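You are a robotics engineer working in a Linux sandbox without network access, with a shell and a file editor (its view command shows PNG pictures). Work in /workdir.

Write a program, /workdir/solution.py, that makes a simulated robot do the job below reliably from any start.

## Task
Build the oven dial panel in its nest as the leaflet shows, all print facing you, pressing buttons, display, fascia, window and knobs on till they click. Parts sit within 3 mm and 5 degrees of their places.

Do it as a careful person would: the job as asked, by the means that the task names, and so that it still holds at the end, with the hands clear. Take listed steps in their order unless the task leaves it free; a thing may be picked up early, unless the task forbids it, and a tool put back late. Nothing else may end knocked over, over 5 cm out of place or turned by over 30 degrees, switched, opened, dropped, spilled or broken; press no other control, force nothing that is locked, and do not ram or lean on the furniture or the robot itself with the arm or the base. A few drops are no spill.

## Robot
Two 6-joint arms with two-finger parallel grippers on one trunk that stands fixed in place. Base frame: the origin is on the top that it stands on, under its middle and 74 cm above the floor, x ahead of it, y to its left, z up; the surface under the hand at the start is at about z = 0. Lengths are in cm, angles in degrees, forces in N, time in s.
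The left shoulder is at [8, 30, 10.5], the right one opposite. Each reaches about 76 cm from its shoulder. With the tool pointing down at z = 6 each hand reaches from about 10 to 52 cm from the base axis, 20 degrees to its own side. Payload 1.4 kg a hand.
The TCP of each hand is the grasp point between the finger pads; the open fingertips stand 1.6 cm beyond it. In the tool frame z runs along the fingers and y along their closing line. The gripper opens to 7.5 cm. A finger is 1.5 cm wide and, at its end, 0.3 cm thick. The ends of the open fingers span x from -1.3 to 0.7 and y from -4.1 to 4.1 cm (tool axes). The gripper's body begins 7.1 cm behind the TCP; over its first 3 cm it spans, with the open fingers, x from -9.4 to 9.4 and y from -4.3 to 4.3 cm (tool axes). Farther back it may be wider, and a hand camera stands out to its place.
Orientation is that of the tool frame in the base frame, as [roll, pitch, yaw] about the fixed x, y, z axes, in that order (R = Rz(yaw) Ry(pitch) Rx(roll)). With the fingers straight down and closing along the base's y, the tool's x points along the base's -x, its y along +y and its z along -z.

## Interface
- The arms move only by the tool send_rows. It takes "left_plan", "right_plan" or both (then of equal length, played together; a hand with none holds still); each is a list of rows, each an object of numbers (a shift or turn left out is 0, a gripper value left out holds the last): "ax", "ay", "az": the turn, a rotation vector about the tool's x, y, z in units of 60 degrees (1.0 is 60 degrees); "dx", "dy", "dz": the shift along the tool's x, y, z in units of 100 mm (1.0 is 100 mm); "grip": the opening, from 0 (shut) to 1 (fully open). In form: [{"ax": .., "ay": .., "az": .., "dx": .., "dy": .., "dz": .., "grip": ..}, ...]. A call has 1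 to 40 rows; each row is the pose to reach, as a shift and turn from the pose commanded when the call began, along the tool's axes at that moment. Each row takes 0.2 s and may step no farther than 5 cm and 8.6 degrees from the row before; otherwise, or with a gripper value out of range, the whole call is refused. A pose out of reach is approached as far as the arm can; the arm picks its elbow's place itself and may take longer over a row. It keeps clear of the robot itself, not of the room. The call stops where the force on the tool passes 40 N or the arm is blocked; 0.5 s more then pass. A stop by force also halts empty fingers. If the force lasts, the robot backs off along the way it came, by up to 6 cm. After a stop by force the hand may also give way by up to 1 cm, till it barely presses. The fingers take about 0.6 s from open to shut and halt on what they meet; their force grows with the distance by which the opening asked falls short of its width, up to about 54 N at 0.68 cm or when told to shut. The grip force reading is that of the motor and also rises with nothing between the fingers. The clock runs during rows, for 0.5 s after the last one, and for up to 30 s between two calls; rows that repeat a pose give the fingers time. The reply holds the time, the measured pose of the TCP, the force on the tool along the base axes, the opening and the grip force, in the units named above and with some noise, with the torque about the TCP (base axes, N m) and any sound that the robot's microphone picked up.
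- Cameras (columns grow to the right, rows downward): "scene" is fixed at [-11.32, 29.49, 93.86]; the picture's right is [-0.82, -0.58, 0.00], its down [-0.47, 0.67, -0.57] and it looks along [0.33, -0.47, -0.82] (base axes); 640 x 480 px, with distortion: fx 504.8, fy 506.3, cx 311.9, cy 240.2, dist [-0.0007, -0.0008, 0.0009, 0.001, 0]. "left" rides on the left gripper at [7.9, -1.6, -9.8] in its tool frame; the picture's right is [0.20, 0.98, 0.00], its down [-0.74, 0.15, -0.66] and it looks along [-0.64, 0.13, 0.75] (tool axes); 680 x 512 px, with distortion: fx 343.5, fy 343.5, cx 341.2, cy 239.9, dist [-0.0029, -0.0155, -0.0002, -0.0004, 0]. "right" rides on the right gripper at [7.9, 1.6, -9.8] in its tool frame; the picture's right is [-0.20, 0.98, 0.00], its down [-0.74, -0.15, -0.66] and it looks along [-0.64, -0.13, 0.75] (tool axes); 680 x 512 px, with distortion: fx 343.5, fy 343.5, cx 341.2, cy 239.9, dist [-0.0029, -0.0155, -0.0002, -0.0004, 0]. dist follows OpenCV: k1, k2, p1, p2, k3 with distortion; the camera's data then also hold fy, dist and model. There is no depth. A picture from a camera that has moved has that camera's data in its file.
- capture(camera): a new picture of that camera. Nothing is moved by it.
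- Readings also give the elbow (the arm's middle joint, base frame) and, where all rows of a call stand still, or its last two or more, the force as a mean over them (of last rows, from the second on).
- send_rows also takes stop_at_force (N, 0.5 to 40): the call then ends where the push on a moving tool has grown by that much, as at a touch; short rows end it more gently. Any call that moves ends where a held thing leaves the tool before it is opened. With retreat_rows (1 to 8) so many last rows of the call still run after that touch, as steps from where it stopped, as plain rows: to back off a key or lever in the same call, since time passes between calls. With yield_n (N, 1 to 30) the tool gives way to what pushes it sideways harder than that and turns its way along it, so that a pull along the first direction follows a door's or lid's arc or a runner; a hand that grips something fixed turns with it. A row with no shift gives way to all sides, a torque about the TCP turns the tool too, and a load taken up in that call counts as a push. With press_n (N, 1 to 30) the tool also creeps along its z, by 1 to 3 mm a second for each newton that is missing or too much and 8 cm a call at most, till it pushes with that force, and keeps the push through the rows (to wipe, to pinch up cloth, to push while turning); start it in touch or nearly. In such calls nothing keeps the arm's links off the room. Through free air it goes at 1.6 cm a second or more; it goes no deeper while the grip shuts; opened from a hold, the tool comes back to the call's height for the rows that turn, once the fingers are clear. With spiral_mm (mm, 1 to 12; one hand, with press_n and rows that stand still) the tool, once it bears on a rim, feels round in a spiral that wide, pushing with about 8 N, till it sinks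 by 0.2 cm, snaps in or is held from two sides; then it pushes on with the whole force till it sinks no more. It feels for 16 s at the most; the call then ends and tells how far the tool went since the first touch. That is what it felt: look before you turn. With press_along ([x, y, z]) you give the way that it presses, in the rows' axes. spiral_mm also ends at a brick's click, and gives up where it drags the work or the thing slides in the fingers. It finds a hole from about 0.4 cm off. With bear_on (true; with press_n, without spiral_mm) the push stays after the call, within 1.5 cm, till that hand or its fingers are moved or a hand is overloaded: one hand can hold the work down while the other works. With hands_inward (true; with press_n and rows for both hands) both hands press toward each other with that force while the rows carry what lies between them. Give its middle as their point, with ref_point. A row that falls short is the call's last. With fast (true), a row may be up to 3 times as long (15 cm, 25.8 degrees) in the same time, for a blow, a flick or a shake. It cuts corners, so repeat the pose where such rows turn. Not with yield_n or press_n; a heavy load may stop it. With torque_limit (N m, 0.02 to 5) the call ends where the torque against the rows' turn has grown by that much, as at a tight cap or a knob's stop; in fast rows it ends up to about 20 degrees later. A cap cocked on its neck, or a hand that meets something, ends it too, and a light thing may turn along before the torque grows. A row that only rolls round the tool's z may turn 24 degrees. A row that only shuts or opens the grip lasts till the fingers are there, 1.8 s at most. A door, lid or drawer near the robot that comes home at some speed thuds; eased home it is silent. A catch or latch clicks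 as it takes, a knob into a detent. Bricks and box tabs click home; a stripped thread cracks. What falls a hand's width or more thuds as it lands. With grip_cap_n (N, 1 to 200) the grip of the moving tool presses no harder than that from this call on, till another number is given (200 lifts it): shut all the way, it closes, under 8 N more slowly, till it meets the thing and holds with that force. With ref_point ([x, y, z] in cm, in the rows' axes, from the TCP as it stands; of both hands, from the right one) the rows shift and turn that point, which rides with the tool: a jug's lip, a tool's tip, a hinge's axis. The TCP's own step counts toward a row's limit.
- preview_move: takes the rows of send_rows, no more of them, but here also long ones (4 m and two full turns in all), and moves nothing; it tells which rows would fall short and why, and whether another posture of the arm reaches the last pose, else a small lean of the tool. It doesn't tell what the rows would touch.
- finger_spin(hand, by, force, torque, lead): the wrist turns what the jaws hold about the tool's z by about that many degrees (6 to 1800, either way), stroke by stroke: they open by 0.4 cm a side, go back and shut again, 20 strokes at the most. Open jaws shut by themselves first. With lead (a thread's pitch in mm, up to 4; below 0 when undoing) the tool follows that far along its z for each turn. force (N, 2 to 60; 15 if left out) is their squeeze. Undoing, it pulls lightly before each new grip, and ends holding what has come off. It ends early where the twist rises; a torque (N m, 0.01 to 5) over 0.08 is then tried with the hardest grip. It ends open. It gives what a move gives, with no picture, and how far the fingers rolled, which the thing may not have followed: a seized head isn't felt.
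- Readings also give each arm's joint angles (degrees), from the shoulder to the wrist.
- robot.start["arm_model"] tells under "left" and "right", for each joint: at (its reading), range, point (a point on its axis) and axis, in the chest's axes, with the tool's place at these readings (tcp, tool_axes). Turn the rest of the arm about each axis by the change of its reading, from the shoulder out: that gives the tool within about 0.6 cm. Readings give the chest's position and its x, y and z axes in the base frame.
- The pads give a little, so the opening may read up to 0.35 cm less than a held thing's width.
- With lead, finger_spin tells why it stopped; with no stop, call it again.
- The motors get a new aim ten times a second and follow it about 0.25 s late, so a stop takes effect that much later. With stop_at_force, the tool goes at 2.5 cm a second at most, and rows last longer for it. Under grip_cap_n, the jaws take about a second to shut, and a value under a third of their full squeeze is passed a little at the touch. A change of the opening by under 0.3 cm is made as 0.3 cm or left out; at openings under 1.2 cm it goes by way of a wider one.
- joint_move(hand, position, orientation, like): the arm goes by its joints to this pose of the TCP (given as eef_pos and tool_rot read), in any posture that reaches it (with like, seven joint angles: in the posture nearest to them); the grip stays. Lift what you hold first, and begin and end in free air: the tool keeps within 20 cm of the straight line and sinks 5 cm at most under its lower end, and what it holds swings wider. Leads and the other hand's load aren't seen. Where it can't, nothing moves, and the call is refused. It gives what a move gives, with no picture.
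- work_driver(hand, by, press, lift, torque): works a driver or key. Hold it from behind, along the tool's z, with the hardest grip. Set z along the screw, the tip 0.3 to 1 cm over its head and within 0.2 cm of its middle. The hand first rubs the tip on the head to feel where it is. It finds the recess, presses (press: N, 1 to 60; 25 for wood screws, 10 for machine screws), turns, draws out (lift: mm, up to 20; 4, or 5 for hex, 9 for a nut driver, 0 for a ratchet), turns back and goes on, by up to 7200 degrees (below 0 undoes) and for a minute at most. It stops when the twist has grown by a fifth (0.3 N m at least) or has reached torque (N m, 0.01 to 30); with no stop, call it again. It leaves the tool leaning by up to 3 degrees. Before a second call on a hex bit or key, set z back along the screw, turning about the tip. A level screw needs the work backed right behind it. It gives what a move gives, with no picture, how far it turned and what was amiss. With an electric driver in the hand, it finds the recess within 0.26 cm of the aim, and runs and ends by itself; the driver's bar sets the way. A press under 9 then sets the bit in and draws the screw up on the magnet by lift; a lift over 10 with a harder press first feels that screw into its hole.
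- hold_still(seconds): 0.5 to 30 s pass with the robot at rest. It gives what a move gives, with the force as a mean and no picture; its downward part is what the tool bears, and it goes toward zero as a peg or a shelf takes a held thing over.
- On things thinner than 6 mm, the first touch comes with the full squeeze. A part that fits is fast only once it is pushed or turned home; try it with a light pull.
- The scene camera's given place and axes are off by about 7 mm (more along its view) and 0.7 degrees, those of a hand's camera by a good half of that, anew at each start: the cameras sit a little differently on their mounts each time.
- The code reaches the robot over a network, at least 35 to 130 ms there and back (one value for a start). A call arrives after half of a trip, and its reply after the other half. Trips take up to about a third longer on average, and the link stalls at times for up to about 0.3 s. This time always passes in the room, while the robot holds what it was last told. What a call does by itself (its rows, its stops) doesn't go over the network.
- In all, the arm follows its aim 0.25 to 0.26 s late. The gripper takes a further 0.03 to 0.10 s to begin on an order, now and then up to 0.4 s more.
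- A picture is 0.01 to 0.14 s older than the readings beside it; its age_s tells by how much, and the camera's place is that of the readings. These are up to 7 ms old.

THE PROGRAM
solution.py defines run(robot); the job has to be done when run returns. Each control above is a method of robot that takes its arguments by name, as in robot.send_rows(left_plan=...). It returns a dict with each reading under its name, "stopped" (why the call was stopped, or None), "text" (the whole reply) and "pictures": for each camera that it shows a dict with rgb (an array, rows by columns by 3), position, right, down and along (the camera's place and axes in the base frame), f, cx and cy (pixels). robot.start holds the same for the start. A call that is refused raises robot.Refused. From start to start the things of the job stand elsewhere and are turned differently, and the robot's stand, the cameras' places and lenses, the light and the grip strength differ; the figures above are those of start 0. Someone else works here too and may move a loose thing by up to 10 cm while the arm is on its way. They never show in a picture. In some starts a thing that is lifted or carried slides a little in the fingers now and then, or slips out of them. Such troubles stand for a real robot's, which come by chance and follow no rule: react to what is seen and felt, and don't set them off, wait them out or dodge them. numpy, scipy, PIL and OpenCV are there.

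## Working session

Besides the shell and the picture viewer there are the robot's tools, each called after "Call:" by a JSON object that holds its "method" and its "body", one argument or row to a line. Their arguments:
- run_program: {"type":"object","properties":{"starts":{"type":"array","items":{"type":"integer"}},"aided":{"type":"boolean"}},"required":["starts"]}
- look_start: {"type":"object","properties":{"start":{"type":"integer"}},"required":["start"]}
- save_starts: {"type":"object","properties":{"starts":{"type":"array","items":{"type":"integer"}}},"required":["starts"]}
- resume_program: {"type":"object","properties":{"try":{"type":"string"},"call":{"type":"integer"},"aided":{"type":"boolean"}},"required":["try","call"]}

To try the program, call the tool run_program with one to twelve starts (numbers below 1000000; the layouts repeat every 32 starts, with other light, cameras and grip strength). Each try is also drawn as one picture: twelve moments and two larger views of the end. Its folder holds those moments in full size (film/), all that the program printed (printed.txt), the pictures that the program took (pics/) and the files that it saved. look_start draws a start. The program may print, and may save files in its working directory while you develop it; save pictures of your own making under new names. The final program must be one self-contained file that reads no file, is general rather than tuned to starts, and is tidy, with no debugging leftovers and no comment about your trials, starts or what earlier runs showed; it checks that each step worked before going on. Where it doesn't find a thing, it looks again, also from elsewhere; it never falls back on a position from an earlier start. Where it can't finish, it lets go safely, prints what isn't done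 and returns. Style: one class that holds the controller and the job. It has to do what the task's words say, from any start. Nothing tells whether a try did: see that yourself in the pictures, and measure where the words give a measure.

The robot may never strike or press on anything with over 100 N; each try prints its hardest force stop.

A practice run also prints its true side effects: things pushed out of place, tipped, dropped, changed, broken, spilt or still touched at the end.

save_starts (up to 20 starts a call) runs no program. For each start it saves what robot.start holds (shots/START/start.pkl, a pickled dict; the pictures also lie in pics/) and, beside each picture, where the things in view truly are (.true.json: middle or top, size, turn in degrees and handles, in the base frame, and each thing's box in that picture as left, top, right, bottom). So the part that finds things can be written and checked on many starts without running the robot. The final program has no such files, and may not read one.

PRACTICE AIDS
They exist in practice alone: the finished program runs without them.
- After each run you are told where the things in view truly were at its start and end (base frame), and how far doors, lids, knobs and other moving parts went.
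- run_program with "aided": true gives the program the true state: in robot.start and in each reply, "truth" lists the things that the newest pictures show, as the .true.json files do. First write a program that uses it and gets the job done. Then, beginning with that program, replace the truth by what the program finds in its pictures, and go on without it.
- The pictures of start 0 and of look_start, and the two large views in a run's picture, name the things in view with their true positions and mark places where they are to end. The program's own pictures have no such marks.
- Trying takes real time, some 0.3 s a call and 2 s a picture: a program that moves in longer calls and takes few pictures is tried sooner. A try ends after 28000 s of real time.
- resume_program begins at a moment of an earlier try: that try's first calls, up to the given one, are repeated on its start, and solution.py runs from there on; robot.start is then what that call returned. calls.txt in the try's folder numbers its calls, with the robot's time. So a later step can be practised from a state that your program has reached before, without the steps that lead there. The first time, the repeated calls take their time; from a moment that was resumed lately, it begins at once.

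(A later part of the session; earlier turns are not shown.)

```bash
cd /workdir; cat src/f_move.py; cat dev/hooks.py; cat build.sh; cat /tmp/x_85.py
```

```text
    # ------------------------------------------------------------ moving

    def note(self, arm, reply):
        arm.joints = joints_for(arm.hand, read_tool(reply, arm.hand))
        arm.links = np.clip(arm.links, arm.joints - BACKLASH, arm.joints + BACKLASH)
        arm.opening = reply[arm.hand + "_gripper_width"]
        self.reply = reply
        self.snapped |= any(line.startswith("heard") and ("snap" in line or "click" in line)
                            for line in reply["text"].splitlines())

    def send(self, arm, rows, opening=None, may_stop=False):
        """Plays a list of joint commands, in calls that each turn the tool by less than half a turn."""
        if opening is not None:
            arm.grip = float(np.clip(opening / 7.5, 0, 1))
        while rows:
            twists = [to_twist(inverse(arm.aim) @ tool_pose(arm.hand, q)) for q in rows[:40]]
            twists = list(takewhile(lambda twist: np.linalg.norm(twist[3:]) < 150, twists))
            batch, rows = rows[:len(twists)], rows[len(twists):]
            plan = [dict(zip(ROW_KEYS, (twist / ROW_UNITS).tolist()), grip=arm.grip) for twist in twists]
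            reply = self.robot.send_rows(**{arm.hand + "_plan": plan})
            for q in batch:
                arm.links = np.clip(arm.links, q - 1.0, q + 1.0)
            self.note(arm, reply)
            stop = reply["stopped"] or next((key for key in reply if "out of reach" in key), None)
            arm.command = arm.joints if stop else batch[-1]
            arm.aim = tool_pose(arm.hand, arm.command)
            arm.adrift |= bool(stop)
            if arm.held and (arm.opening < arm.held.squeezed - 0.45 or "left the tool" in str(stop)):
                thing, arm.held = arm.held, None
                thing.last = apply(self.tool(arm), thing.grasp[:3, 3]) * [1, 1, 0]
                raise self.mishap(thing, "the %s slipped out of the fingers")
            leant, arm.leaning = arm.leaning, "leant on" in reply["text"]
            if stop and may_stop:
                return
            if stop or arm.leaning and not leant:
                arm.barred.append(batch[-1])
                raise Hitch("the arm met something: %s" % (stop or "it leant on it"))

    @staticmethod
    def along(postures):
        """Joint commands from the first posture through the others, in steps that a row may take."""
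        rows = []
        for start, goal in zip(postures, postures[1:]):
            move = goal - start
            way = np.abs(move) @ [0.9, 0.9, 0.8, 0.42, 0.3, 0.08]
            angle = np.abs([move[0], move[1:4].sum(), move[4], move[5]]).sum()
            rows += list(np.linspace(start, goal, int(max(way / 4.0, angle / 8.0)) + 2)[1:])
        return rows

    def lead(self, arm, way):
        """By how much commands have to run ahead for the joints to move this way."""
        radius = np.hypot(*(joint_frames(arm.hand, arm.joints)[3][:2, 3] - SHOULDER[arm.hand][:2]))
        play = PLAY + BACKLASH + np.array([0, 0.0165 * radius, 0, 0, 0, 0]) + np.where(way > 0, *arm.slack)
        return np.sign(way) * play

    def resync(self, arm):
        """After a stop the commanded pose is known only roughly; a move by joints sets it exactly."""
        reply = self.robot.joint_move(hand=arm.hand, position=arm.aim[:3, 3].tolist(),
                                      orientation=Rotation.from_matrix(arm.aim[:3, :3]).as_euler("xyz", True).tolist(),
                                      like=self.reply[arm.hand + "_joint angles"])
        self.note(arm, reply)
        arm.adrift = False

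    def steer(self, arm, path, moving):
        """Moves some joints along a path. One that falls short gets more lead next time, one that overshoots less."""
        move = path[-1] - arm.links
        rows = [np.where(moving, links + self.lead(arm, move), arm.joints) for links in path]
        self.send(arm, self.along([arm.command, *rows, rows[-1]]))
        short = moving * np.sign(move) * (path[-1] + np.sign(move) * BACKLASH - arm.joints)
        arm.slack = np.clip(arm.slack + np.array([move > 0, move < 0]) * np.clip(0.6 * short, -0.2, 0.3), -0.4, 0.8)

    def glide(self, arm, goal, step=0.6):
        """Moves the tool along a straight line."""
        start = self.tool(arm)
        twist = to_twist(inverse(start) @ goal)
        count = int(max(np.linalg.norm(twist[:3]) / step, np.linalg.norm(twist[3:]) / 4)) + 1
        path = [self.links_for(arm, start @ to_pose(twist * (i + 1) / count), -1.0) for i in range(count)]
        if any(links is None for links in path):
            raise Hitch("a straight move is out of reach")
        self.steer(arm, path, abs(path[-1] - arm.links) > 0.1)

    def settle(self, arm, goal, point, half_length, tolerance):
        """Brings a point of the tool to its place by small moves of as few joints as will do; returns their number."""
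        weights = np.array([1, 1, 0.5, 0.04, 0.04, max(0.02, np.radians(half_length))])
        for moves in range(8):
            frames = self.frames(arm, arm.links)
            at = apply(frames[-1], point)
            error = weights * np.append(apply(goal, point) - at, to_twist(goal @ inverse(frames[-1]))[3:])
            if np.linalg.norm(error) < tolerance:
                break
            slope, options = weights[:, None] * (adjoint(shift(*-at)) @ joint_twists(frames)), []
            for moving in map(np.array, list(product((False, True), repeat=6))[1:]):
                move = np.linalg.lstsq(slope * moving, error, rcond=1e-6)[0]
                left = np.sum((slope @ move - error) ** 2) + np.sum((0.09 * slope * moving) ** 2)
                options.append((left, move, moving))
            _, move, moving = min(options, key=lambda option: option[0])
            self.steer(arm, [arm.links + move], moving)
        return moves

    def push(self, arm, goal, point, force, rubs=()):
        """Commands a pose of the tool, and beyond it as far as gives a downward force at a point of the tool.

        Each of the `rubs` adds a force along x and y and a torque (N m) about z, for one row.
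        """
        links = self.posture(arm, goal)
        frames = self.frames(arm, links)
        slope = adjoint(shift(*-apply(frames[-1], point))) @ joint_twists(frames)
        loads = np.array([(x, y, -force, 0, 0, torque) for x, y, torque in ((0, 0, 0), *rubs, (0, 0, 0))])
        beyond = np.hstack([np.degrees(loads[:, :3] / 100), loads[:, 3:]]) @ slope / STIFFNESS
        commands = [links + some + self.lead(arm, some) * np.minimum(abs(some), 1) for some in beyond]
        self.send(arm, self.along([*np.linspace(arm.command, commands[0], 4), *commands[1:], commands[-1]]),
                  may_stop=True)

    def ease(self, arm):
        """Takes the push off. What remains of it bends the arm a little."""
        self.send(arm, self.along([*np.linspace(arm.command, arm.joints, 4), arm.joints]))
        self.send(arm, [arm.joints] * 2)
        self.doubt[arm.drift, arm.drift] += DRIFT / 3

    def set_fingers(self, arm, opening):
        self.send(arm, [arm.command] * 4, opening)

    @staticmethod
    def hand_points(opening):
        """Points on the outside of the gripper and its camera, in the tool's frame."""
        finger = np.array([[0.33, 0.03, 1.6], [0.33, 0.2, 1.55], [-0.75, 0.03, 1.2], [-0.75, 0.25, 1.2], [0.7, 0.03, 1.35],
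                           [0.7, 0.38, 0.95], [0.7, 0.55, 0], [-1.3, 0.3, 0.6], [-1.9, 0.03, -0.1], [-1.9, 0.4, -0.1],
                           [0.7, 0.76, -1.25], [-3, 0.3, -1.25], [0.7, 1.6, -3.2], [-5.15, 0.3, -3.7], [0.7, 2.4, -5.2],
                           [-8, 2.4, -6.6], [-3, 2.4, -6.6]]) + [0, opening / 2, 0]
        body = [*product((-9.4, -4, 1), (-4.6, 0, 4.6), (-7.1,)), *product((6.5, 9.5), (-4, 4), (-8.3,)),
                *product((11,), (-4, 4), (-10.1,)), *product((-9.4, -1), (-3, 3), (-13, -18))]
        return np.vstack([finger, finger * [1, -1, 1], body])

    def arm_points(self, arm, links, points):
        """Where points of the tool, and those of the wrist and the forearm, are in a posture."""
        frames = self.frames(arm, links)
        return np.vstack([apply(frames[-1], points), apply(frames[3], WRIST_POINTS), apply(frames[2], FOREARM_POINTS)])

    @staticmethod
    def outline_points(kind):
        """Points round the foot of a thing, in its own frame."""
        if kind.round:
            return np.column_stack([circle(0, 0, kind.width, 8), np.full(8, kind.low)])
        xs = np.linspace(-kind.length / 2, kind.length / 2, int(kind.length / 2) + 2)
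        return np.array(list(product(xs, (-kind.width / 2, 0, kind.width / 2), (kind.low,))))

    def obstacles(self, *but):
        solids = list(FIXTURES)
        for thing in self.known(*but):
            solids += moved(plain(thing.kind.body), thing.pose).solids
        return solids

    def clearance(self, arm, links, points, solids):
        """The least distance of the arm, with these points of its tool, from the table and the solids."""
        points = self.arm_points(arm, links, points)
        return min(distances(points, solids).min(), points[:, 2].min())

    @staticmethod
    def elbow_room(arm, tool):
        """How much nearer the hand may come to either shoulder before the robot holds it off."""
        gaps = []
        for hand, shoulder in SHOULDER.items():
            point, radius, top = ((0, 0, -8), 12.6, 16) if hand == arm.hand else ((-4.4, 0, -10), 17.0, 45)
            x, y, z = apply(tool, point) - [*shoulder[:2], top]
            gaps.append(np.linalg.norm([x, y, max(z, 0)]) - radius)
        return min(gaps)

    def raised(self, arm, links, height, up=Z):
        """A posture with the tool higher, and drawn in where that is out of reach."""
        pose = self.tool(arm, links)
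        inward = unit(np.append(SHOULDER[arm.hand][:2] - pose[:2, 3], 0))
        options = (self.links_for(arm, shift(*(height * (up + back * inward))) @ pose, 0.0) for back in (0, 0.25, 0.5, 1, 2))
        return next((option for option in options if option is not None), links)

    def rise(self, arm, height):
        up = Z if arm.held else upward(self.tool(arm))
        self.glide(arm, self.tool(arm, self.raised(arm, arm.links, height, up)))

    def routes(self, arm, start, goal, clear):
        """Postures to pass on the way from one to another: direct, higher, and then by ever wider detours."""
        yield []
        for height in (1.5, 3, 5, 7):
            yield [self.raised(arm, start, height), self.raised(arm, goal, height)]
        chance = np.random.default_rng(0)
        for width in np.linspace(0.2, 1.5, 400):
            up, down = (self.raised(arm, q, chance.uniform(1, 7)) for q in (start, goal))
            shares = np.sort(chance.uniform(0, 1, (chance.integers(1, 3), 1)), 0)
            noise = width * (chance.normal(0, 1, (len(shares), 6)) * [10, 20, 20, 12, 12, 40] - [0, 20, 0, 0, 0, 0])
            noise[:, 3] -= noise[:, 1] + noise[:, 2]
            vias = np.clip(up + shares * (down - up) + noise, np.maximum(JOINT_LOW + 3, [-180, -30, 25, -90, -90, -180]),
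                           np.minimum(JOINT_HIGH - 3, 140))
            if all(map(clear, vias)):
                yield [up, *vias, down]

    def travel(self, arm, goal, opening=None):
        """Goes to a posture by the first route that keeps clear of everything."""
        for other in self.arms:
            if other is not arm and not other.parked:
                self.park(other)
        if arm.adrift:
            self.resync(arm)
        points = self.hand_points(arm.opening if opening is None else max(opening, arm.opening))
        if arm.held:
            load = np.vstack([self.outline_points(arm.held.kind), box_corners(arm.held.kind)])
            points = np.vstack([points, apply(arm.held.grasp, load)])
        solids, start, best = self.obstacles() + LOW_THINGS, arm.command, (-np.inf, None)
        ends = np.array([self.tool(arm, q)[:3, 3] for q in (start, goal)])
        tight = np.array([self.clearance(arm, q, points, solids) for q in (start, goal)])
        for route in self.routes(arm, start, goal, lambda q: self.clearance(arm, q, points, solids) > 3):
            rows = self.along([start, *np.repeat([*route, goal], 2, 0)])
            poses = np.array([self.tool(arm, q) for q in rows])
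            needed = np.minimum(3, (tight - 0.4 + np.linalg.norm(poses[:, None, :3, 3] - ends, axis=2) / 5).min(1))
            spare = min(self.clearance(arm, q, points, solids) - gap for q, gap in zip(rows, needed))
            room = [self.elbow_room(arm, pose) for pose in poses]
            spare = min(spare, min(room) - min(0, room[0], room[-1]) + 0.5)
            best = max(best, (spare, rows), key=lambda option: option[0])
            if spare > 0:
                break
        if best[0] < -1.5:
            raise Hitch("no clear route")
        arm.parked, arm.slack = False, arm.slack / 2
        self.spare = best[0]  # DEV
        self.send(arm, best[1] + [goal], opening)

    def park(self, arm):
        side = 1 if arm.hand == "left" else -1
        others = [other for other in self.arms if other is not arm]
        was, others[0].parked = others[0].parked, True
        self.travel(arm, np.array([40.0 * side, -10, 88, 85, 0, 0]))
        arm.parked, others[0].parked = True, was


# ---------------------------------------------------------------- DEV HOOKS (not part of the final file)
import pickle, traceback, time, zlib, sys, os
np.set_printoptions(precision=2, suppress=True, linewidth=200)
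LOGF = None; REC = []; CTL = []; NOTES = []
RESUME = None; STOP_AFTER = None
def log(*a): print(*a, file=LOGF, flush=True)
def wrap(name, before=None, after=None):
    f = getattr(PanelBuilder, name); static = isinstance(PanelBuilder.__dict__[name], staticmethod)
    def g(self, *a, **k):
        c = before(self, *a, **k) if before else None
        r = f(*a, **k) if static else f(self, *a, **k)
        if after: after(self, r, c, *a, **k)
        return r
    setattr(PanelBuilder, name, g)
def res(t, r=None): r = r or t.result; return '%s s%.2f n%d' % (t.name, r.share, r.count)
def b_send(self, arm, rows, *a, **k): return arm.joints.copy(), arm.command.copy(), self.calls
def a_send(self, r, c, arm, rows, *a, **k):
    CTL.append((arm.hand, sys._getframe(3 if sys._getframe(2).f_code.co_name == 'steer' else 2).f_code.co_name, c[0], c[1], rows[-1], arm.joints.copy(), len(rows), arm.held and arm.held.name))
def b_note(self, arm, reply):
    extra = [l for l in reply['text'].split('\n') if not l.startswith(('left_', 'right_', 'left joints', 'right joints', 'clock', 'chest', 'head', 'stops so far'))]
    if extra: log('      TEXT', extra, 'call', self.calls)
def a_shot(self, r, c, arm, picture):
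    r.i = len(REC); REC.append(dict(hand=arm.hand, jpg=cv2.imencode('.jpg', picture['rgb'], [1, 95])[1], meta={k: v for k, v in picture.items() if k != 'rgb'}, opening=arm.opening, mount=arm.mount, fits=[], cam=self.camera(r), call=self.calls, links=r.links))
def keep(self, shot, t, result, tag=''):
    REC[shot.i]['fits'].append((t.name + tag, result.pose, result.share, result.count, len(STEPS) - len(self.steps)))
def a_measure(self, r, c, shot, t):
    if t.result.count:
        keep(self, shot, t, t.result)
        if not self.surveying and t.name not in ('tray', 'rest'): log('      #%d' % shot.i, res(t), r, 'moved', to_twist(inverse(c) @ t.result.pose))
def b_measure(self, shot, t): return inverse(self.camera(shot)) @ t.pose
def a_held(self, r, c, shot):
    t = shot.arm.held; keep(self, shot, t, t.result, '*'); slid = t.taken is not c
    log('      #%d held' % shot.i, res(t), '| s%.2f n%d' % (t.slid.share, t.slid.count), 'SLID' if slid else 'vs taken', to_twist(inverse(c) @ t.grasp), 'w %.2f' % shot.arm.opening)
    if slid: NOTES.append('slid ' + t.name)
def a_accept(self, r, c, shot, t, result):
    keep(self, shot, t, result)
    if not self.surveying: log('      #%d accept %s s%.2f n%d' % (shot.i, t.name, result.share, result.count), t.pose[:3, 3], 'yaw %.1f lean %.1f' % (yaw_of(t.pose), lean_of(t.pose)), 'FALLEN' * t.kind.fallen)
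def b_survey(self): self.surveying = True; log('SURVEY call', self.calls, 'shot', len(REC))
def a_survey(self, r, c):
    self.surveying = False
    log('  ' + '; '.join('%s %s' % (t.name, 'MISSING' if t.pose is None else '%.1f,%.1f,%.0f c%.0f s%.0f' % (*t.pose[:2, 3], yaw_of(t.pose), t.best.colour * 100, t.best.share * 100)) for t in self.things if t.seat is None and (t.pose is None or getattr(t, 'best', None))))
def b_take(self, t, pick): log('  take', t.name, t.pose[:3, 3], pick.arm.hand, 'tilt', pick.grip.tilt, 'w', pick.grip.width, 'ONTO' * bool(pick.grip.onto), 'cost %.1f' % pick.cost, 'q', self.links_for(pick.arm, pick.pose @ pick.turn @ pick.grip.pose).round(), 'call', self.calls)
def a_take(self, r, c, t, pick):
    if r: log('    taken: w %.2f' % t.squeezed, 'off', to_twist(pick.grip.pose @ t.taken))
    else: log('    REPLAN'); NOTES.append('replan ' + t.name)
def a_settle(self, r, c, arm, goal, point, *a): log('    settle %d calls' % (self.calls - c), apply(self.tool(arm), point) - apply(goal, point), to_twist(self.tool(arm) @ inverse(goal))[3:])
def a_lower(self, r, c, arm, goal, point, h): log('    lower: left %.2f' % r, apply(self.tool(arm), point) - apply(goal, point), to_twist(self.tool(arm) @ inverse(goal))[3:], 'F', self.reply[arm.hand + '_wrist_force'])
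def where(self, arm):
    if arm.held: return to_twist(inverse(self.seat_of(self.steps[0])) @ self.tool(arm) @ arm.held.grasp)
    return apply(inverse(self.seat_of(self.steps[0])) @ self.tool(arm), TIPS)
def a_push(self, r, c, arm, goal, point, force, rubs=()): log('    %s %.0f' % ('rub' if len(rubs) else 'push', force), where(self, arm), 'F', self.reply[arm.hand + '_wrist_force'])
def a_ease(self, r, c, arm): log('    eased', where(self, arm)[:3], 'F', self.reply[arm.hand + '_wrist_force'])
def b_add(self, t, step): log('    SEATED', t.name, to_twist(inverse(self.seat_of(step)) @ t.pose))
def hitched(self, h):
    if 'where it was' in str(h): log('      last seek s%.2f n%d' % self.sought)
    log('HITCH', h, 'call', self.calls, 'shot', len(REC), 'in', '>'.join(f.name for f in traceback.extract_tb(h.__traceback__) if f.name != 'g')); NOTES.append('H:%s' % str(h)[:60]); self.surveying = False
    if len([n for n in NOTES if n.startswith('H:')]) >= MAX_HITCHES: raise RuntimeError('hitches')
PanelBuilder.hitched = hitched
def surprised(self, shot, r): log('      #%d SURPRISE s%.2f n%d' % (shot.i, r.share, r.count)); NOTES.append('surprise')
PanelBuilder.surprised = surprised
def kept(self, shot, t): keep(self, shot, t, t.result); log('      #%d at seat' % shot.i, res(t))
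PanelBuilder.kept = kept
def staged(self, arm, goal, point, stage): e = apply(self.tool(arm), point) - apply(goal, point); log('      stage %.2f' % stage, e, 'F', self.reply[arm.hand + '_wrist_force'])
PanelBuilder.staged = staged
def b_advance(self):
    if STOP_AFTER is not None and len(STEPS) - len(self.steps) >= STOP_AFTER: raise RuntimeError('stop')
    save(self); log('STEP', self.steps[0].name, self.steps[0].seat[:3, 3], 'call', self.calls, 'clock', self.reply['clock'], 'real %.0f cpu %.0f' % (time.time() - T0, time.process_time()))
wrap('send', b_send, a_send); wrap('note', b_note); wrap('make_shot', None, a_shot); wrap('measure', b_measure, a_measure); wrap('measure_held', lambda self, shot: shot.arm.held.taken, a_held)
wrap('seek', None, lambda self, r, *a, **k: setattr(self, 'sought', (r.share, r.count))); wrap('accept', None, a_accept); wrap('survey', b_survey, a_survey); wrap('take', b_take, a_take); wrap('settle', lambda self, *a: self.calls, a_settle)
wrap('lower', None, a_lower); wrap('push', None, a_push); wrap('ease', None, a_ease); wrap('add_to_panel', b_add); wrap('advance', b_advance)
wrap('set_down', lambda self, arm, pose: log('  set down at', pose[:3, 3], round(yaw_of(pose)), 'lean %.0f' % lean_of(pose), 'q', self.posture(arm, pose @ inverse(arm.held.grasp)).round()))
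wrap('seat', lambda self, arm, step, turned: log('  seat', arm.held.name, 'q', self.posture(arm, self.seat_of(step) @ turned @ inverse(arm.held.grasp)).round(), 'call', self.calls))
wrap('height_seen', None, lambda self, r, c, *a: log('    height seen', r and round(r, 2)))
wrap('resync', None, lambda self, r, c, arm: log('    resync', arm.joints - arm.command))
wrap('travel', None, lambda self, r, c, *a, **k: self.spare < 0 and (log('    TIGHT ROUTE %.1f' % self.spare), NOTES.append('tight %.1f' % self.spare)))
def save(self):
    for t in self.things:
        t.result = t.slid = None
    d = {k: v for k, v in self.__dict__.items() if k not in ('robot', 'finds') and not callable(v)}; d['reply'] = {k: v for k, v in self.reply.items() if k != 'pictures'}
    open('state%d.pkl' % self.calls, 'wb').write(zlib.compress(pickle.dumps(d), 1))
def load(b, path):
    b.__dict__.update(pickle.loads(zlib.decompress(open(path, 'rb').read()))); b.steps = STEPS[len(STEPS) - len(b.steps):]
    for a in b.arms: a.leaning = False
    for t in b.things:
        if t.shape is t.kind.shape: t.shape = KINDS[t.name].shape
        t.kind = (FALLEN if getattr(t.kind, 'fallen', 0) else KINDS)[t.name]; t.moves = getattr(t, 'moves', 0)
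class Counting:
    def __init__(s, robot): s.r = robot; s.start = robot.start; s.Refused = robot.Refused; s.b = None
    def __getattr__(s, k):
        f = getattr(s.r, k)
        def g(**kw):
            s.b.calls += 1; return f(**kw)
        return g
MAX_HITCHES = 4
def run(robot):
    global LOGF, T0
    LOGF = open('log.txt', 'w'); T0 = time.time(); c = Counting(robot)
    if RESUME:
        b = c.b = PanelBuilder.__new__(PanelBuilder); b.robot = c; load(b, RESUME); b.find_mount = lambda *a: 1; c.start = dict(pictures=dict(left=0, right=0))
        b.survey = lambda: b.__dict__.pop('survey')
    else:
        b = c.b = PanelBuilder(c); b.calls = 0; b.surveying = False
    try: b.build()
    except Exception as e: log(traceback.format_exc()[-900:]); print('FAILED', repr(e), len(b.steps), 'left')
    finally:
        log('END calls', b.calls, 'real %.0f cpu %.0f' % (time.time() - T0, time.process_time())); pickle.dump(REC, open('rec.pkl', 'wb')); pickle.dump(CTL, open('ctl.pkl', 'wb'))
        print('; '.join(NOTES))
#!/bin/sh
# build.sh [final]
cd /workdir; if [ "$1" = final ]; then cat src/*.py > solution.py; else cat src/*.py dev/hooks.py $1 > solution.py; fi; python -c "import ast;ast.parse(open('/workdir/solution.py').read())"; wc -l solution.py

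import glob
RESUME = sorted(glob.glob('/workdir/runs/020_start85/state4[0-3]*.pkl'))[-1]; STOP_AFTER = 14
_b = PanelBuilder.build
def build(self):
    del self.survey; r = self.robot.r.start
    for arm in self.arms:
        self.note(arm, r); arm.links = arm.command = arm.joints; arm.aim = tool_pose(arm.hand, arm.joints); arm.adrift = True; arm.parked = False; arm.grip = 0
    t = self.named['fascia']; t.kind = FALLEN['fascia']; t.pose = None; t.last = self.tool(self.arms[1])[:3, 3] * [1, 1, 0]
    _b(self)
PanelBuilder.build = build
```

```bash
cd /workdir; cat src/c_parts.py
```

```text
# ---------------------------------------------------------------- the things of the job
# In its own frame a thing's x runs along its length and its print reads from -y.

BUTTON_COLOURS = {"red": RED, "orange": (190, 110, 40), "yellow": (200, 184, 52), "white": WHITE,
                  "blue": (52, 92, 172), "green": (45, 135, 70)}
SWITCHES = (-7.7, -5.9, -4.1, 4.1, 5.9, 7.7)
POSTS = tuple(product((-10.0, 10.0), (1.4, -1.4)))
SHAFTS = (-10.6, 10.6)
KEY = (-6.0, 0.8)


def nest_shape():
    guides = [(x, 0, 1.2, 3.6) for x in (-13.6, 13.6)]
    guides += [(x, y, 2.4, 1.2) for x, y in product((-10.75, 10.75), (-3.53, 3.53))]
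    bevel = [(rectangle(0, 0, 29.72, 9.43), -0.13), (rectangle(0, 0, 29.6, 9.3), 0)]
    return joined([solid(bevel, LIGHT, None, TABLE, "top foot"), bulk(0, 0, 29.6, 9.3, -0.8, -0.2),
                   mark(rectangle(0, -4.06, 9, 1.26), 0, ANY, ANY),
                   block(circle(*KEY, 0.78, 12), 0, 0.5, RED, None, LIGHT, "sides foot"),
                   *(mark(circle(x, y, 0.82, 12), 0.11, ANY, ANY) for x, y in rectangle(0, 0, 27.88, 7.56)),
                   *(solid([(rectangle(x, y, a, b), 0), (rectangle(x, y, a, b), 0.35),
                            (rectangle(x, y, a - 0.5, b - 0.5), 0.6)], ANY) for x, y, a, b in guides)])


def plate_shape(ground=None):
    """The plate's rim shows only against a known ground."""
    rims = [hollow(block(rectangle(0, 0, 26, 5.8), 0, 0.8, GREY, None, ground))] if ground else []
    return joined([*rims, bulk(0, 0, 25.9, 5.7, 0, 0.25),
                   *(bulk(0, y, 24, 0.12, 0, 1.15) for y in (-2.55, 2.55)),
                   *(bulk(x, 0, 0.12, 3.9, 0, 1.15) for x in (-12.64, 12.64)),
                   mark(circle(*KEY, 1.81), 0.3, RED, GREY), mark(circle(*KEY, 0.96, 12), 0.3, GREY, RED),
                   *(block(circle(x, y, 0.4, 8), 0.3, 1.2, DARK, None, GREY, "sides foot") for x, y in POSTS),
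                   *(bulk(x, y, 0.25, 0.25, 0.3, 2.8) for x, y in POSTS)])


def board_shape():
    pieces = [block(rectangle(0, 0, 24.8, 4.62), -0.17, 0, GREEN, (110, 130, 110)),
              block(rectangle(0, 0.4, 3.8, 0.9), 0, 0.58, BLACK, None, GREEN)]
    for x, y in POSTS:
        pieces += [mark(circle(x, y, 0.85, 12), 0, GOLD, GREEN), mark(circle(x, y, 0.5, 8), 0, BLACK, GOLD)]
    for x in SHAFTS:
        pieces += [block(rectangle(x, 0, 1.4, 1.4), 0, 0.8, LIGHT, None, GREEN, "top"),
                   block(circle(x, 0, 0.88, 12), 0.8, 1.8, ANY, show="sides"),
                   block(circle(x, 0, 0.6, 12), 1.8, 2.6, ANY, show="sides"), bulk(x, 0, 0.3, 0.3, 2.6, 3.1)]
    for x, colour in zip(SWITCHES, BUTTON_COLOURS.values()):
        pieces += [mark(rectangle(x, -1.15, 1.22, 0.47), 0, colour, GREEN),
                   block(rectangle(x, 0, 1.2, 1.2), 0, 0.4, BLACK, None, GREEN), bulk(x, 0, 0.3, 0.3, 0.4, 1.1)]
    return joined(pieces)


def fascia_shape(holes=()):
    shell = [bulk(0, 0, 26, 5.8, -0.2, 0), *(bulk(0, y, 26, 0.2, -3.3, 0) for y in (-2.8, 2.8)),
             *(bulk(x, 0, 0.2, 5.8, -3.3, 0) for x in (-12.9, 12.9))]
    openings = [rectangle(0, 0, 5.2, 2.4), *(circle(x, 0, 1.09 if x in SHAFTS else 1.55, 16) for x in holes)]
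    return joined([hollow(block(rectangle(0, 0, 26, 5.8), -3.3, 0, BLACK)), *shell,
                   mark(rectangle(0, 2.09, 16.9, 0.12), 0, WHITE, BLACK),
                   *(mark(outline, z, ANY, ANY) for outline in openings for z in (0, -0.2))])


def display_shape():
    body, face = rectangle(0, 0, 5.0, 2.2), rectangle(0, 0, 4.84, 2.05)
    return joined([block(body, -0.89, 0, WHITE, show="sides foot"),
                   hollow(solid([(body, -0.89), (face, 0)], BLACK, WHITE, show="top")),
                   block(rectangle(0, 0.4, 3.0, 0.25), -1.4, -0.89, GOLD, show="sides foot"),
                   mark(rectangle(0, 0.2, 3.85, 1.25), 0, WHITE, BLACK),
                   *(mark(circle(x, y, 0.33, 6), 0, BLACK, WHITE)
                     for x, y in product((-1.56, -0.695, 0.695, 1.56), (0.44, -0.03)))])


def window_shape():
    return joined([block(rectangle(0, 0, 5.8, 3.0), -0.55, 0, LIGHT, DARK, show="top"),
                   mark(rectangle(0, 0, 4.67, 1.87), 0, BLACK, LIGHT)])


def button_shape(colour):
    return joined([block(circle(0, 0, 1.4, 28), -1.8, -0.05, colour), mark(circle(0, 0, 0.5, 12), -1.8, BLACK, colour)])


def spacer_shape():
    return joined([block(circle(0, 0, 1.2, 24), -1.8, 0, GOLD, BRASS),
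                   *(mark(circle(0, 0, 0.5, 12), z, BLACK, GOLD) for z in (-0.05, -1.8))])


def knob_shape():
    return joined([block(circle(0, 0, 2.8), -1.8, -0.05, BLACK), mark(circle(0, 0, 2.42), 0, LIGHT, BLACK),
                   mark(circle(0, 0, 0.6, 12), -1.8, BLACK, DARK)])


def tray_shape():
    tiers = [(rounded(26.8, 12.27, 0.77), -0.4), (rounded(27, 12.5, 0.77), 0.7)]
    return joined([hollow(solid(tiers, DARK, None, TABLE, "top foot")), bulk(0, 0, 26, 11.5, -0.4, 0),
                   *(bulk(0, y, 26, 0.3, 0, 0.65) for y in (-5.95, 5.95)),
                   *(bulk(x, 0, 0.3, 11.5, 0, 0.65) for x in (-13.2, 13.2))])


def rest_shape():
    return joined([block(rectangle(0, 0, 22, 12.4), -0.3, 0, BLUE, None, TABLE),
                   *(bulk(x, -3, 0.8, 5.6, 0, 1.1) for x in (-6, 6)),
                   *(bulk(x, 3.8, 5.8, 3.2, 0, 0.6) for x in (-4.5, 4.5))])


def finger_shape(opening):
    """The outline that the open fingers show to the hand's camera, in the tool's frame."""
    corners = np.array([[0.666, 2.387, -5.158], [0.667, 0.756, -1.253], [0.651, 0.379, 0.939], [0.333, 0.031, 1.606],
                        [-0.737, -0.038, 1.182], [-5.124, 0.239, -3.679], [0.696, 0.01, 1.366], [0.696, 0.13, 1.366]])
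    edges = []
    for side, (i, count) in product((1, -1), ((0, 30), (1, 16), (3, 6), (4, 40), (6, 4))):
        start, end, inside = (np.array([*corners[i:i + 2], (-0.5, 0.6, -4)]) + [0, opening / 2, 0]) * [1, side, 1]
        start, end = start + (end - start) * 0.08, end + (start - end) * 0.08
        normal = unit(np.cross(end - start, inside - start))
        edges.append(edge(start, end, [normal, -normal], [inside] * 2, [BLACK] * 2, GREY,
                          spacing=np.linalg.norm(end - start) / count))
    return Record(edges=np.vstack(edges), solids=[])


def tipped(angle, width, height):
    """The stance of a box that is turned about its length; its frame is at its top."""
    across, up = abs(turn(X, angle)[2, 1:3])
    return shift(z=(width * across + height * up) / 2) @ turn(X, angle) @ shift(z=height / 2)


def grips(width, depth, yaws=(0, 180), at=(0.0, 0.0, 0.0), cost=0.0, tilts=(0, 15, 30, 42), rolls=(0,), swings=(0,),
          lying=np.eye(4), onto=()):
    """Ways to hold a thing with the fingertips `depth` below the point `at`, tilted about their closing line.

    A grip whose closing line is skew, by a roll or a swing, reaches farther but only serves to move the thing.
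    One for a thing that has turned over is given for it `lying` so, and serves to tip it `onto` a better stance.
    """
    def pose(yaw, roll, tilt):
        turned = turn(Z, yaw) @ turn(X, roll) @ turn(Y, -tilt) @ DOWN
        return inverse(lying) @ shift(*at) @ shift(z=0.45 - depth) @ turned @ shift(z=-1.15)

    angles = (sorted({*some, *np.negative(some)}) for some in (tilts, rolls, swings))
    return [Record(pose=pose(yaw + swing, roll, tilt), shut=pose(yaw + swing / 2, roll / 2, tilt), width=width,
                   skew=np.hypot(roll, swing), onto=onto, seats=abs(tilt) <= 15 and not (roll or swing or onto),
                   tilt=abs(tilt),  # DEV
                   cost=cost + (min(abs(tilt), 45) / 20) ** 2 + np.hypot(roll, swing) / 3)
            for yaw, tilt, roll, swing in product(yaws, *angles)]


def kind(shape, length, width, low, high, colours, **more):
    """What is known of a kind of thing.

    `low` and `high` bound it along its z. `colours` fill its outline at the z of `face`, but for a `core`;
    `askew` tells how it looks from the side. A `keyed` thing has a right way round. It lies `raised` above the
    table (mean and deviation), perhaps on the things in `lies_on`, and `leans` by about that much round its x and
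    y; most often it lies `flat`, in the first of its `stances`, in any of which it may be let go. After a fall it
    may also lie in one of its `upsets`, from which the `rescues` take it. A part meets the panel `entry` above
    its seat, is `rubbed` about if it sticks there, needs force from the height `tight` on, and perhaps `clicks`.
    """
    facts = dict(shape=shape, carried=shape, fitted=shape, body=shape, length=length, width=width, low=low, high=high,
                 round=length == width, count=1, colours=colours, face=0.0, core=None, askew=None, opening=None,
                 keyed=False, raised=(0.0, 0.02), lies_on=(), leans=(0.1, 0.05), flat=True, stances=[shift(z=-low)],
                 fallen=False, upsets=[], grips=[], rescues=[], entry=0.0, rubbed=False, tight=0.0, clicks=False)
    return Record(**{**facts, **more})


def small(shape, width, colours, **more):
    """A round part. After a fall it is tipped from its head onto its side, and from its side nearly onto its foot."""
    def stances(angle):
        return [turn(Z, yaw) @ tipped(angle, width, 1.8) for yaw in range(0, 360, 30)]

    side, over = stances(90)[0], stances(180)[0]
    rescues = grips(width, 1.1, (0,), (0, 0, 1.8), 5.0, (36,), lying=over, onto=stances(106))
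    rescues += grips(width, 1.1, (0,), tilts=(54,), onto=stances(16))
    return kind(shape, width, width, -1.8, 0.0, colours, raised=(0.3, 0.25), leans=(3.0, 3.0), lies_on=("tray", "rest"),
                grips=grips(width, 1.1, (0,)), upsets=[side, over], rescues=rescues, **more)


def fascia_rescues():
    """From its face it is tipped onto its side by a wall, and from its side so far that it drops onto its rim."""
    def stances(*angles):
        return [tipped(angle, 5.8, 3.3) for angle in angles]

    by_wall = [grips(0.2, 1.6, at=(x, y, 3.3), cost=5.0, tilts=(0, 20), lying=stances(180)[0], onto=stances(97, -97))
               for x in (0, -5, 5) for y in (-2.8, 2.8)]
    by_side = [grips(3.3, 1.4, at=(x, 0, 5.8), tilts=(0, 20), lying=side, onto=stances(25, -25))
               for x in (0, -5, 5) for side in stances(90, 270)]
    return sum(by_wall + by_side, [])


GROUND = ("nest", "tray", "rest")
SOCKET = (0.0, 0.4, 0.58)
KINDS = {
    "nest": kind(nest_shape(), 29.6, 9.4, -0.8, 0.6, [LIGHT, WHITE], keyed=True),
    "leaflet": kind(bulk(0, 0, 42, 29.7, -14, 0), 42.0, 29.7, -14.0, 0.0, [LIGHT, (215, 215, 205), (150, 152, 145)]),
    "tray": kind(tray_shape(), 27.0, 12.5, -0.4, 0.7, [DARK], face=0.3),
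    "rest": kind(rest_shape(), 22.0, 12.4, -0.3, 1.1, [BLUE, GREEN], keyed=True),
    "plate": kind(plate_shape((150, 175, 192)), 26.0, 5.8, 0.0, 2.8, [GREY], keyed=True, face=0.5, raised=(0.0, 0.3),
                  leans=(2.0, 1.0), entry=1.0, carried=plate_shape((175, 185, 192)), fitted=plate_shape(),
                  grips=[g for x in (0, -4, 4) for g in grips(5.8, 0.0, at=(x, 0, 0.2), cost=abs(x) / 3)]),
    "fascia": kind(fascia_shape(SHAFTS + SWITCHES), 26.0, 5.8, -3.3, 0.0, [BLACK, (45, 50, 55)], keyed=True, face=-1.5,
                   raised=(0.0, 0.3), leans=(2.0, 1.0), entry=0.65, clicks=True, opening=(5.0, 2.2),
                   rubbed=True, fitted=fascia_shape(), body=bulk(0, 0, 26, 5.8, -3.3, 0), upsets=[tipped(angle, 5.8, 3.3) for angle in (90, 180, 270)],
                   rescues=fascia_rescues(),
                   grips=[g for x in (0, -4, 4) for g in grips(5.8, 1.9, at=(x, 0, 0), cost=abs(x) / 2)]
                   + grips(5.8, 1.8, rolls=(9, 16))),
    "board": kind(board_shape(), 24.8, 4.6, -0.16, 3.2, [GREEN, (70, 112, 95)], keyed=True, raised=(0.9, 0.8),
                  leans=(7.0, 3.0), flat=False, lies_on=GROUND + ("plate", "fascia"), entry=0.7,
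                  grips=grips(3.8, 0.5, (90, 270), SOCKET) + grips(0.9, 0.5, (0, 180), SOCKET, 1.0)),
    "window": kind(window_shape(), 5.8, 3.0, -0.9, 0.0, [GREY, LIGHT], core=(4.67, 1.87, [BLACK, (35, 42, 60)]),
                   raised=(0.8, 0.5), leans=(3.0, 2.0), lies_on=GROUND, entry=0.4, tight=0.15, clicks=True,
                   grips=grips(3.0, 0.45, yaws=(0,)) + grips(5.8, 0.45, yaws=(90,), cost=1.0)),
    "display": kind(display_shape(), 5.0, 2.2, -1.4, 0.0, [BLACK, DARK], core=(3.85, 1.25, [DARK, GREY, LIGHT]),
                    askew=dict(colours=[BLACK, DARK, GREY, LIGHT, WHITE], core=None, face=-0.5), keyed=True,
                    raised=(0.1, 0.5), leans=(20.0, 6.0), lies_on=GROUND, entry=0.6, tight=0.6, clicks=True,
                    stances=[shift(z=z) @ turn(X, lean) for z, lean in ((1.26, 20), (1.4, 0), (1.4, 35), (1.6, -20))],
                    upsets=[tipped(angle, 2.2, 0.89) for angle in (90, 180, 270)],
                    grips=grips(2.2, 0.65) + grips(2.2, 0.8, rolls=(10, 20))
                    + grips(5.0, 0.7, (90, 270), cost=0.5, tilts=(0, 15, 30, 42, 52, 62, 72), swings=(0, 8, 15))),
    "knob": small(knob_shape(), 2.8, [LIGHT, WHITE], count=2, entry=1.2, clicks=True),
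    **{name: small(button_shape(colour), 1.4, [colour, np.multiply(colour, 0.8 if colour is WHITE else 0.55)],
                   face=-0.7, entry=0.7, clicks=True) for name, colour in BUTTON_COLOURS.items()},
    "spacer": small(spacer_shape(), 1.2, [GOLD, BRASS], count=4, face=-0.6, entry=2.5),
}


def fallen(name):
    """A kind of part after a fall: it may lie anywhere, askew, and turned over."""
    usual = KINDS[name]
    lies_on = tuple(other for other in KINDS if other not in (name, "leaflet")
                    and max(KINDS[other].length, usual.length) > 10)
    askew = dict(colours=[BLACK, DARK], face=-0.6) if name == "knob" else usual.askew
    return altered(usual, fallen=True, raised=(1.0, 2.0), leans=(18.0, 12.0), lies_on=lies_on, askew=askew,
                   grips=usual.grips + usual.rescues)


def settled(kind, pose):
    """The stance that a part at this pose is nearest to, and the level pose on which it has that stance."""
    if kind.round and 45 < lean_of(pose) < 135:
        pose = pose @ turn(Z, np.degrees(np.arctan2(-pose[2, 0], pose[2, 1])))
    stance = min([kind.stances[0], *kind.upsets], key=lambda stance: lean_of(pose @ inverse(stance)))
    foot = pose @ inverse(stance)
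    return shift(*foot[:2, 3]) @ turn(Z, yaw_of(foot)), stance


FALLEN = {name: fallen(name) for name in KINDS}

# The leaflet's steps: each part, what it sits on, and its seat in the nest's frame.
STEPS = [Record(name=name, base=base, seat=shift(*at)) for name, base, at in (
    ("plate", "nest", (0, 0, 0)), *(("spacer", "nest", (x, y, 2.1)) for x, y in POSTS), ("board", "nest", (0, 0, 2.26)),
    *((name, "board", (x, 0, 4.48)) for name, x in zip(BUTTON_COLOURS, SWITCHES)), ("display", "board", (0, 0, 3.71)),
    ("fascia", "nest", (0, 0, 4.1)), ("window", "nest", (0, 0, 4.8)),
    *(("knob", "board", (x, 0, 6.0)) for x in SHAFTS))]
```

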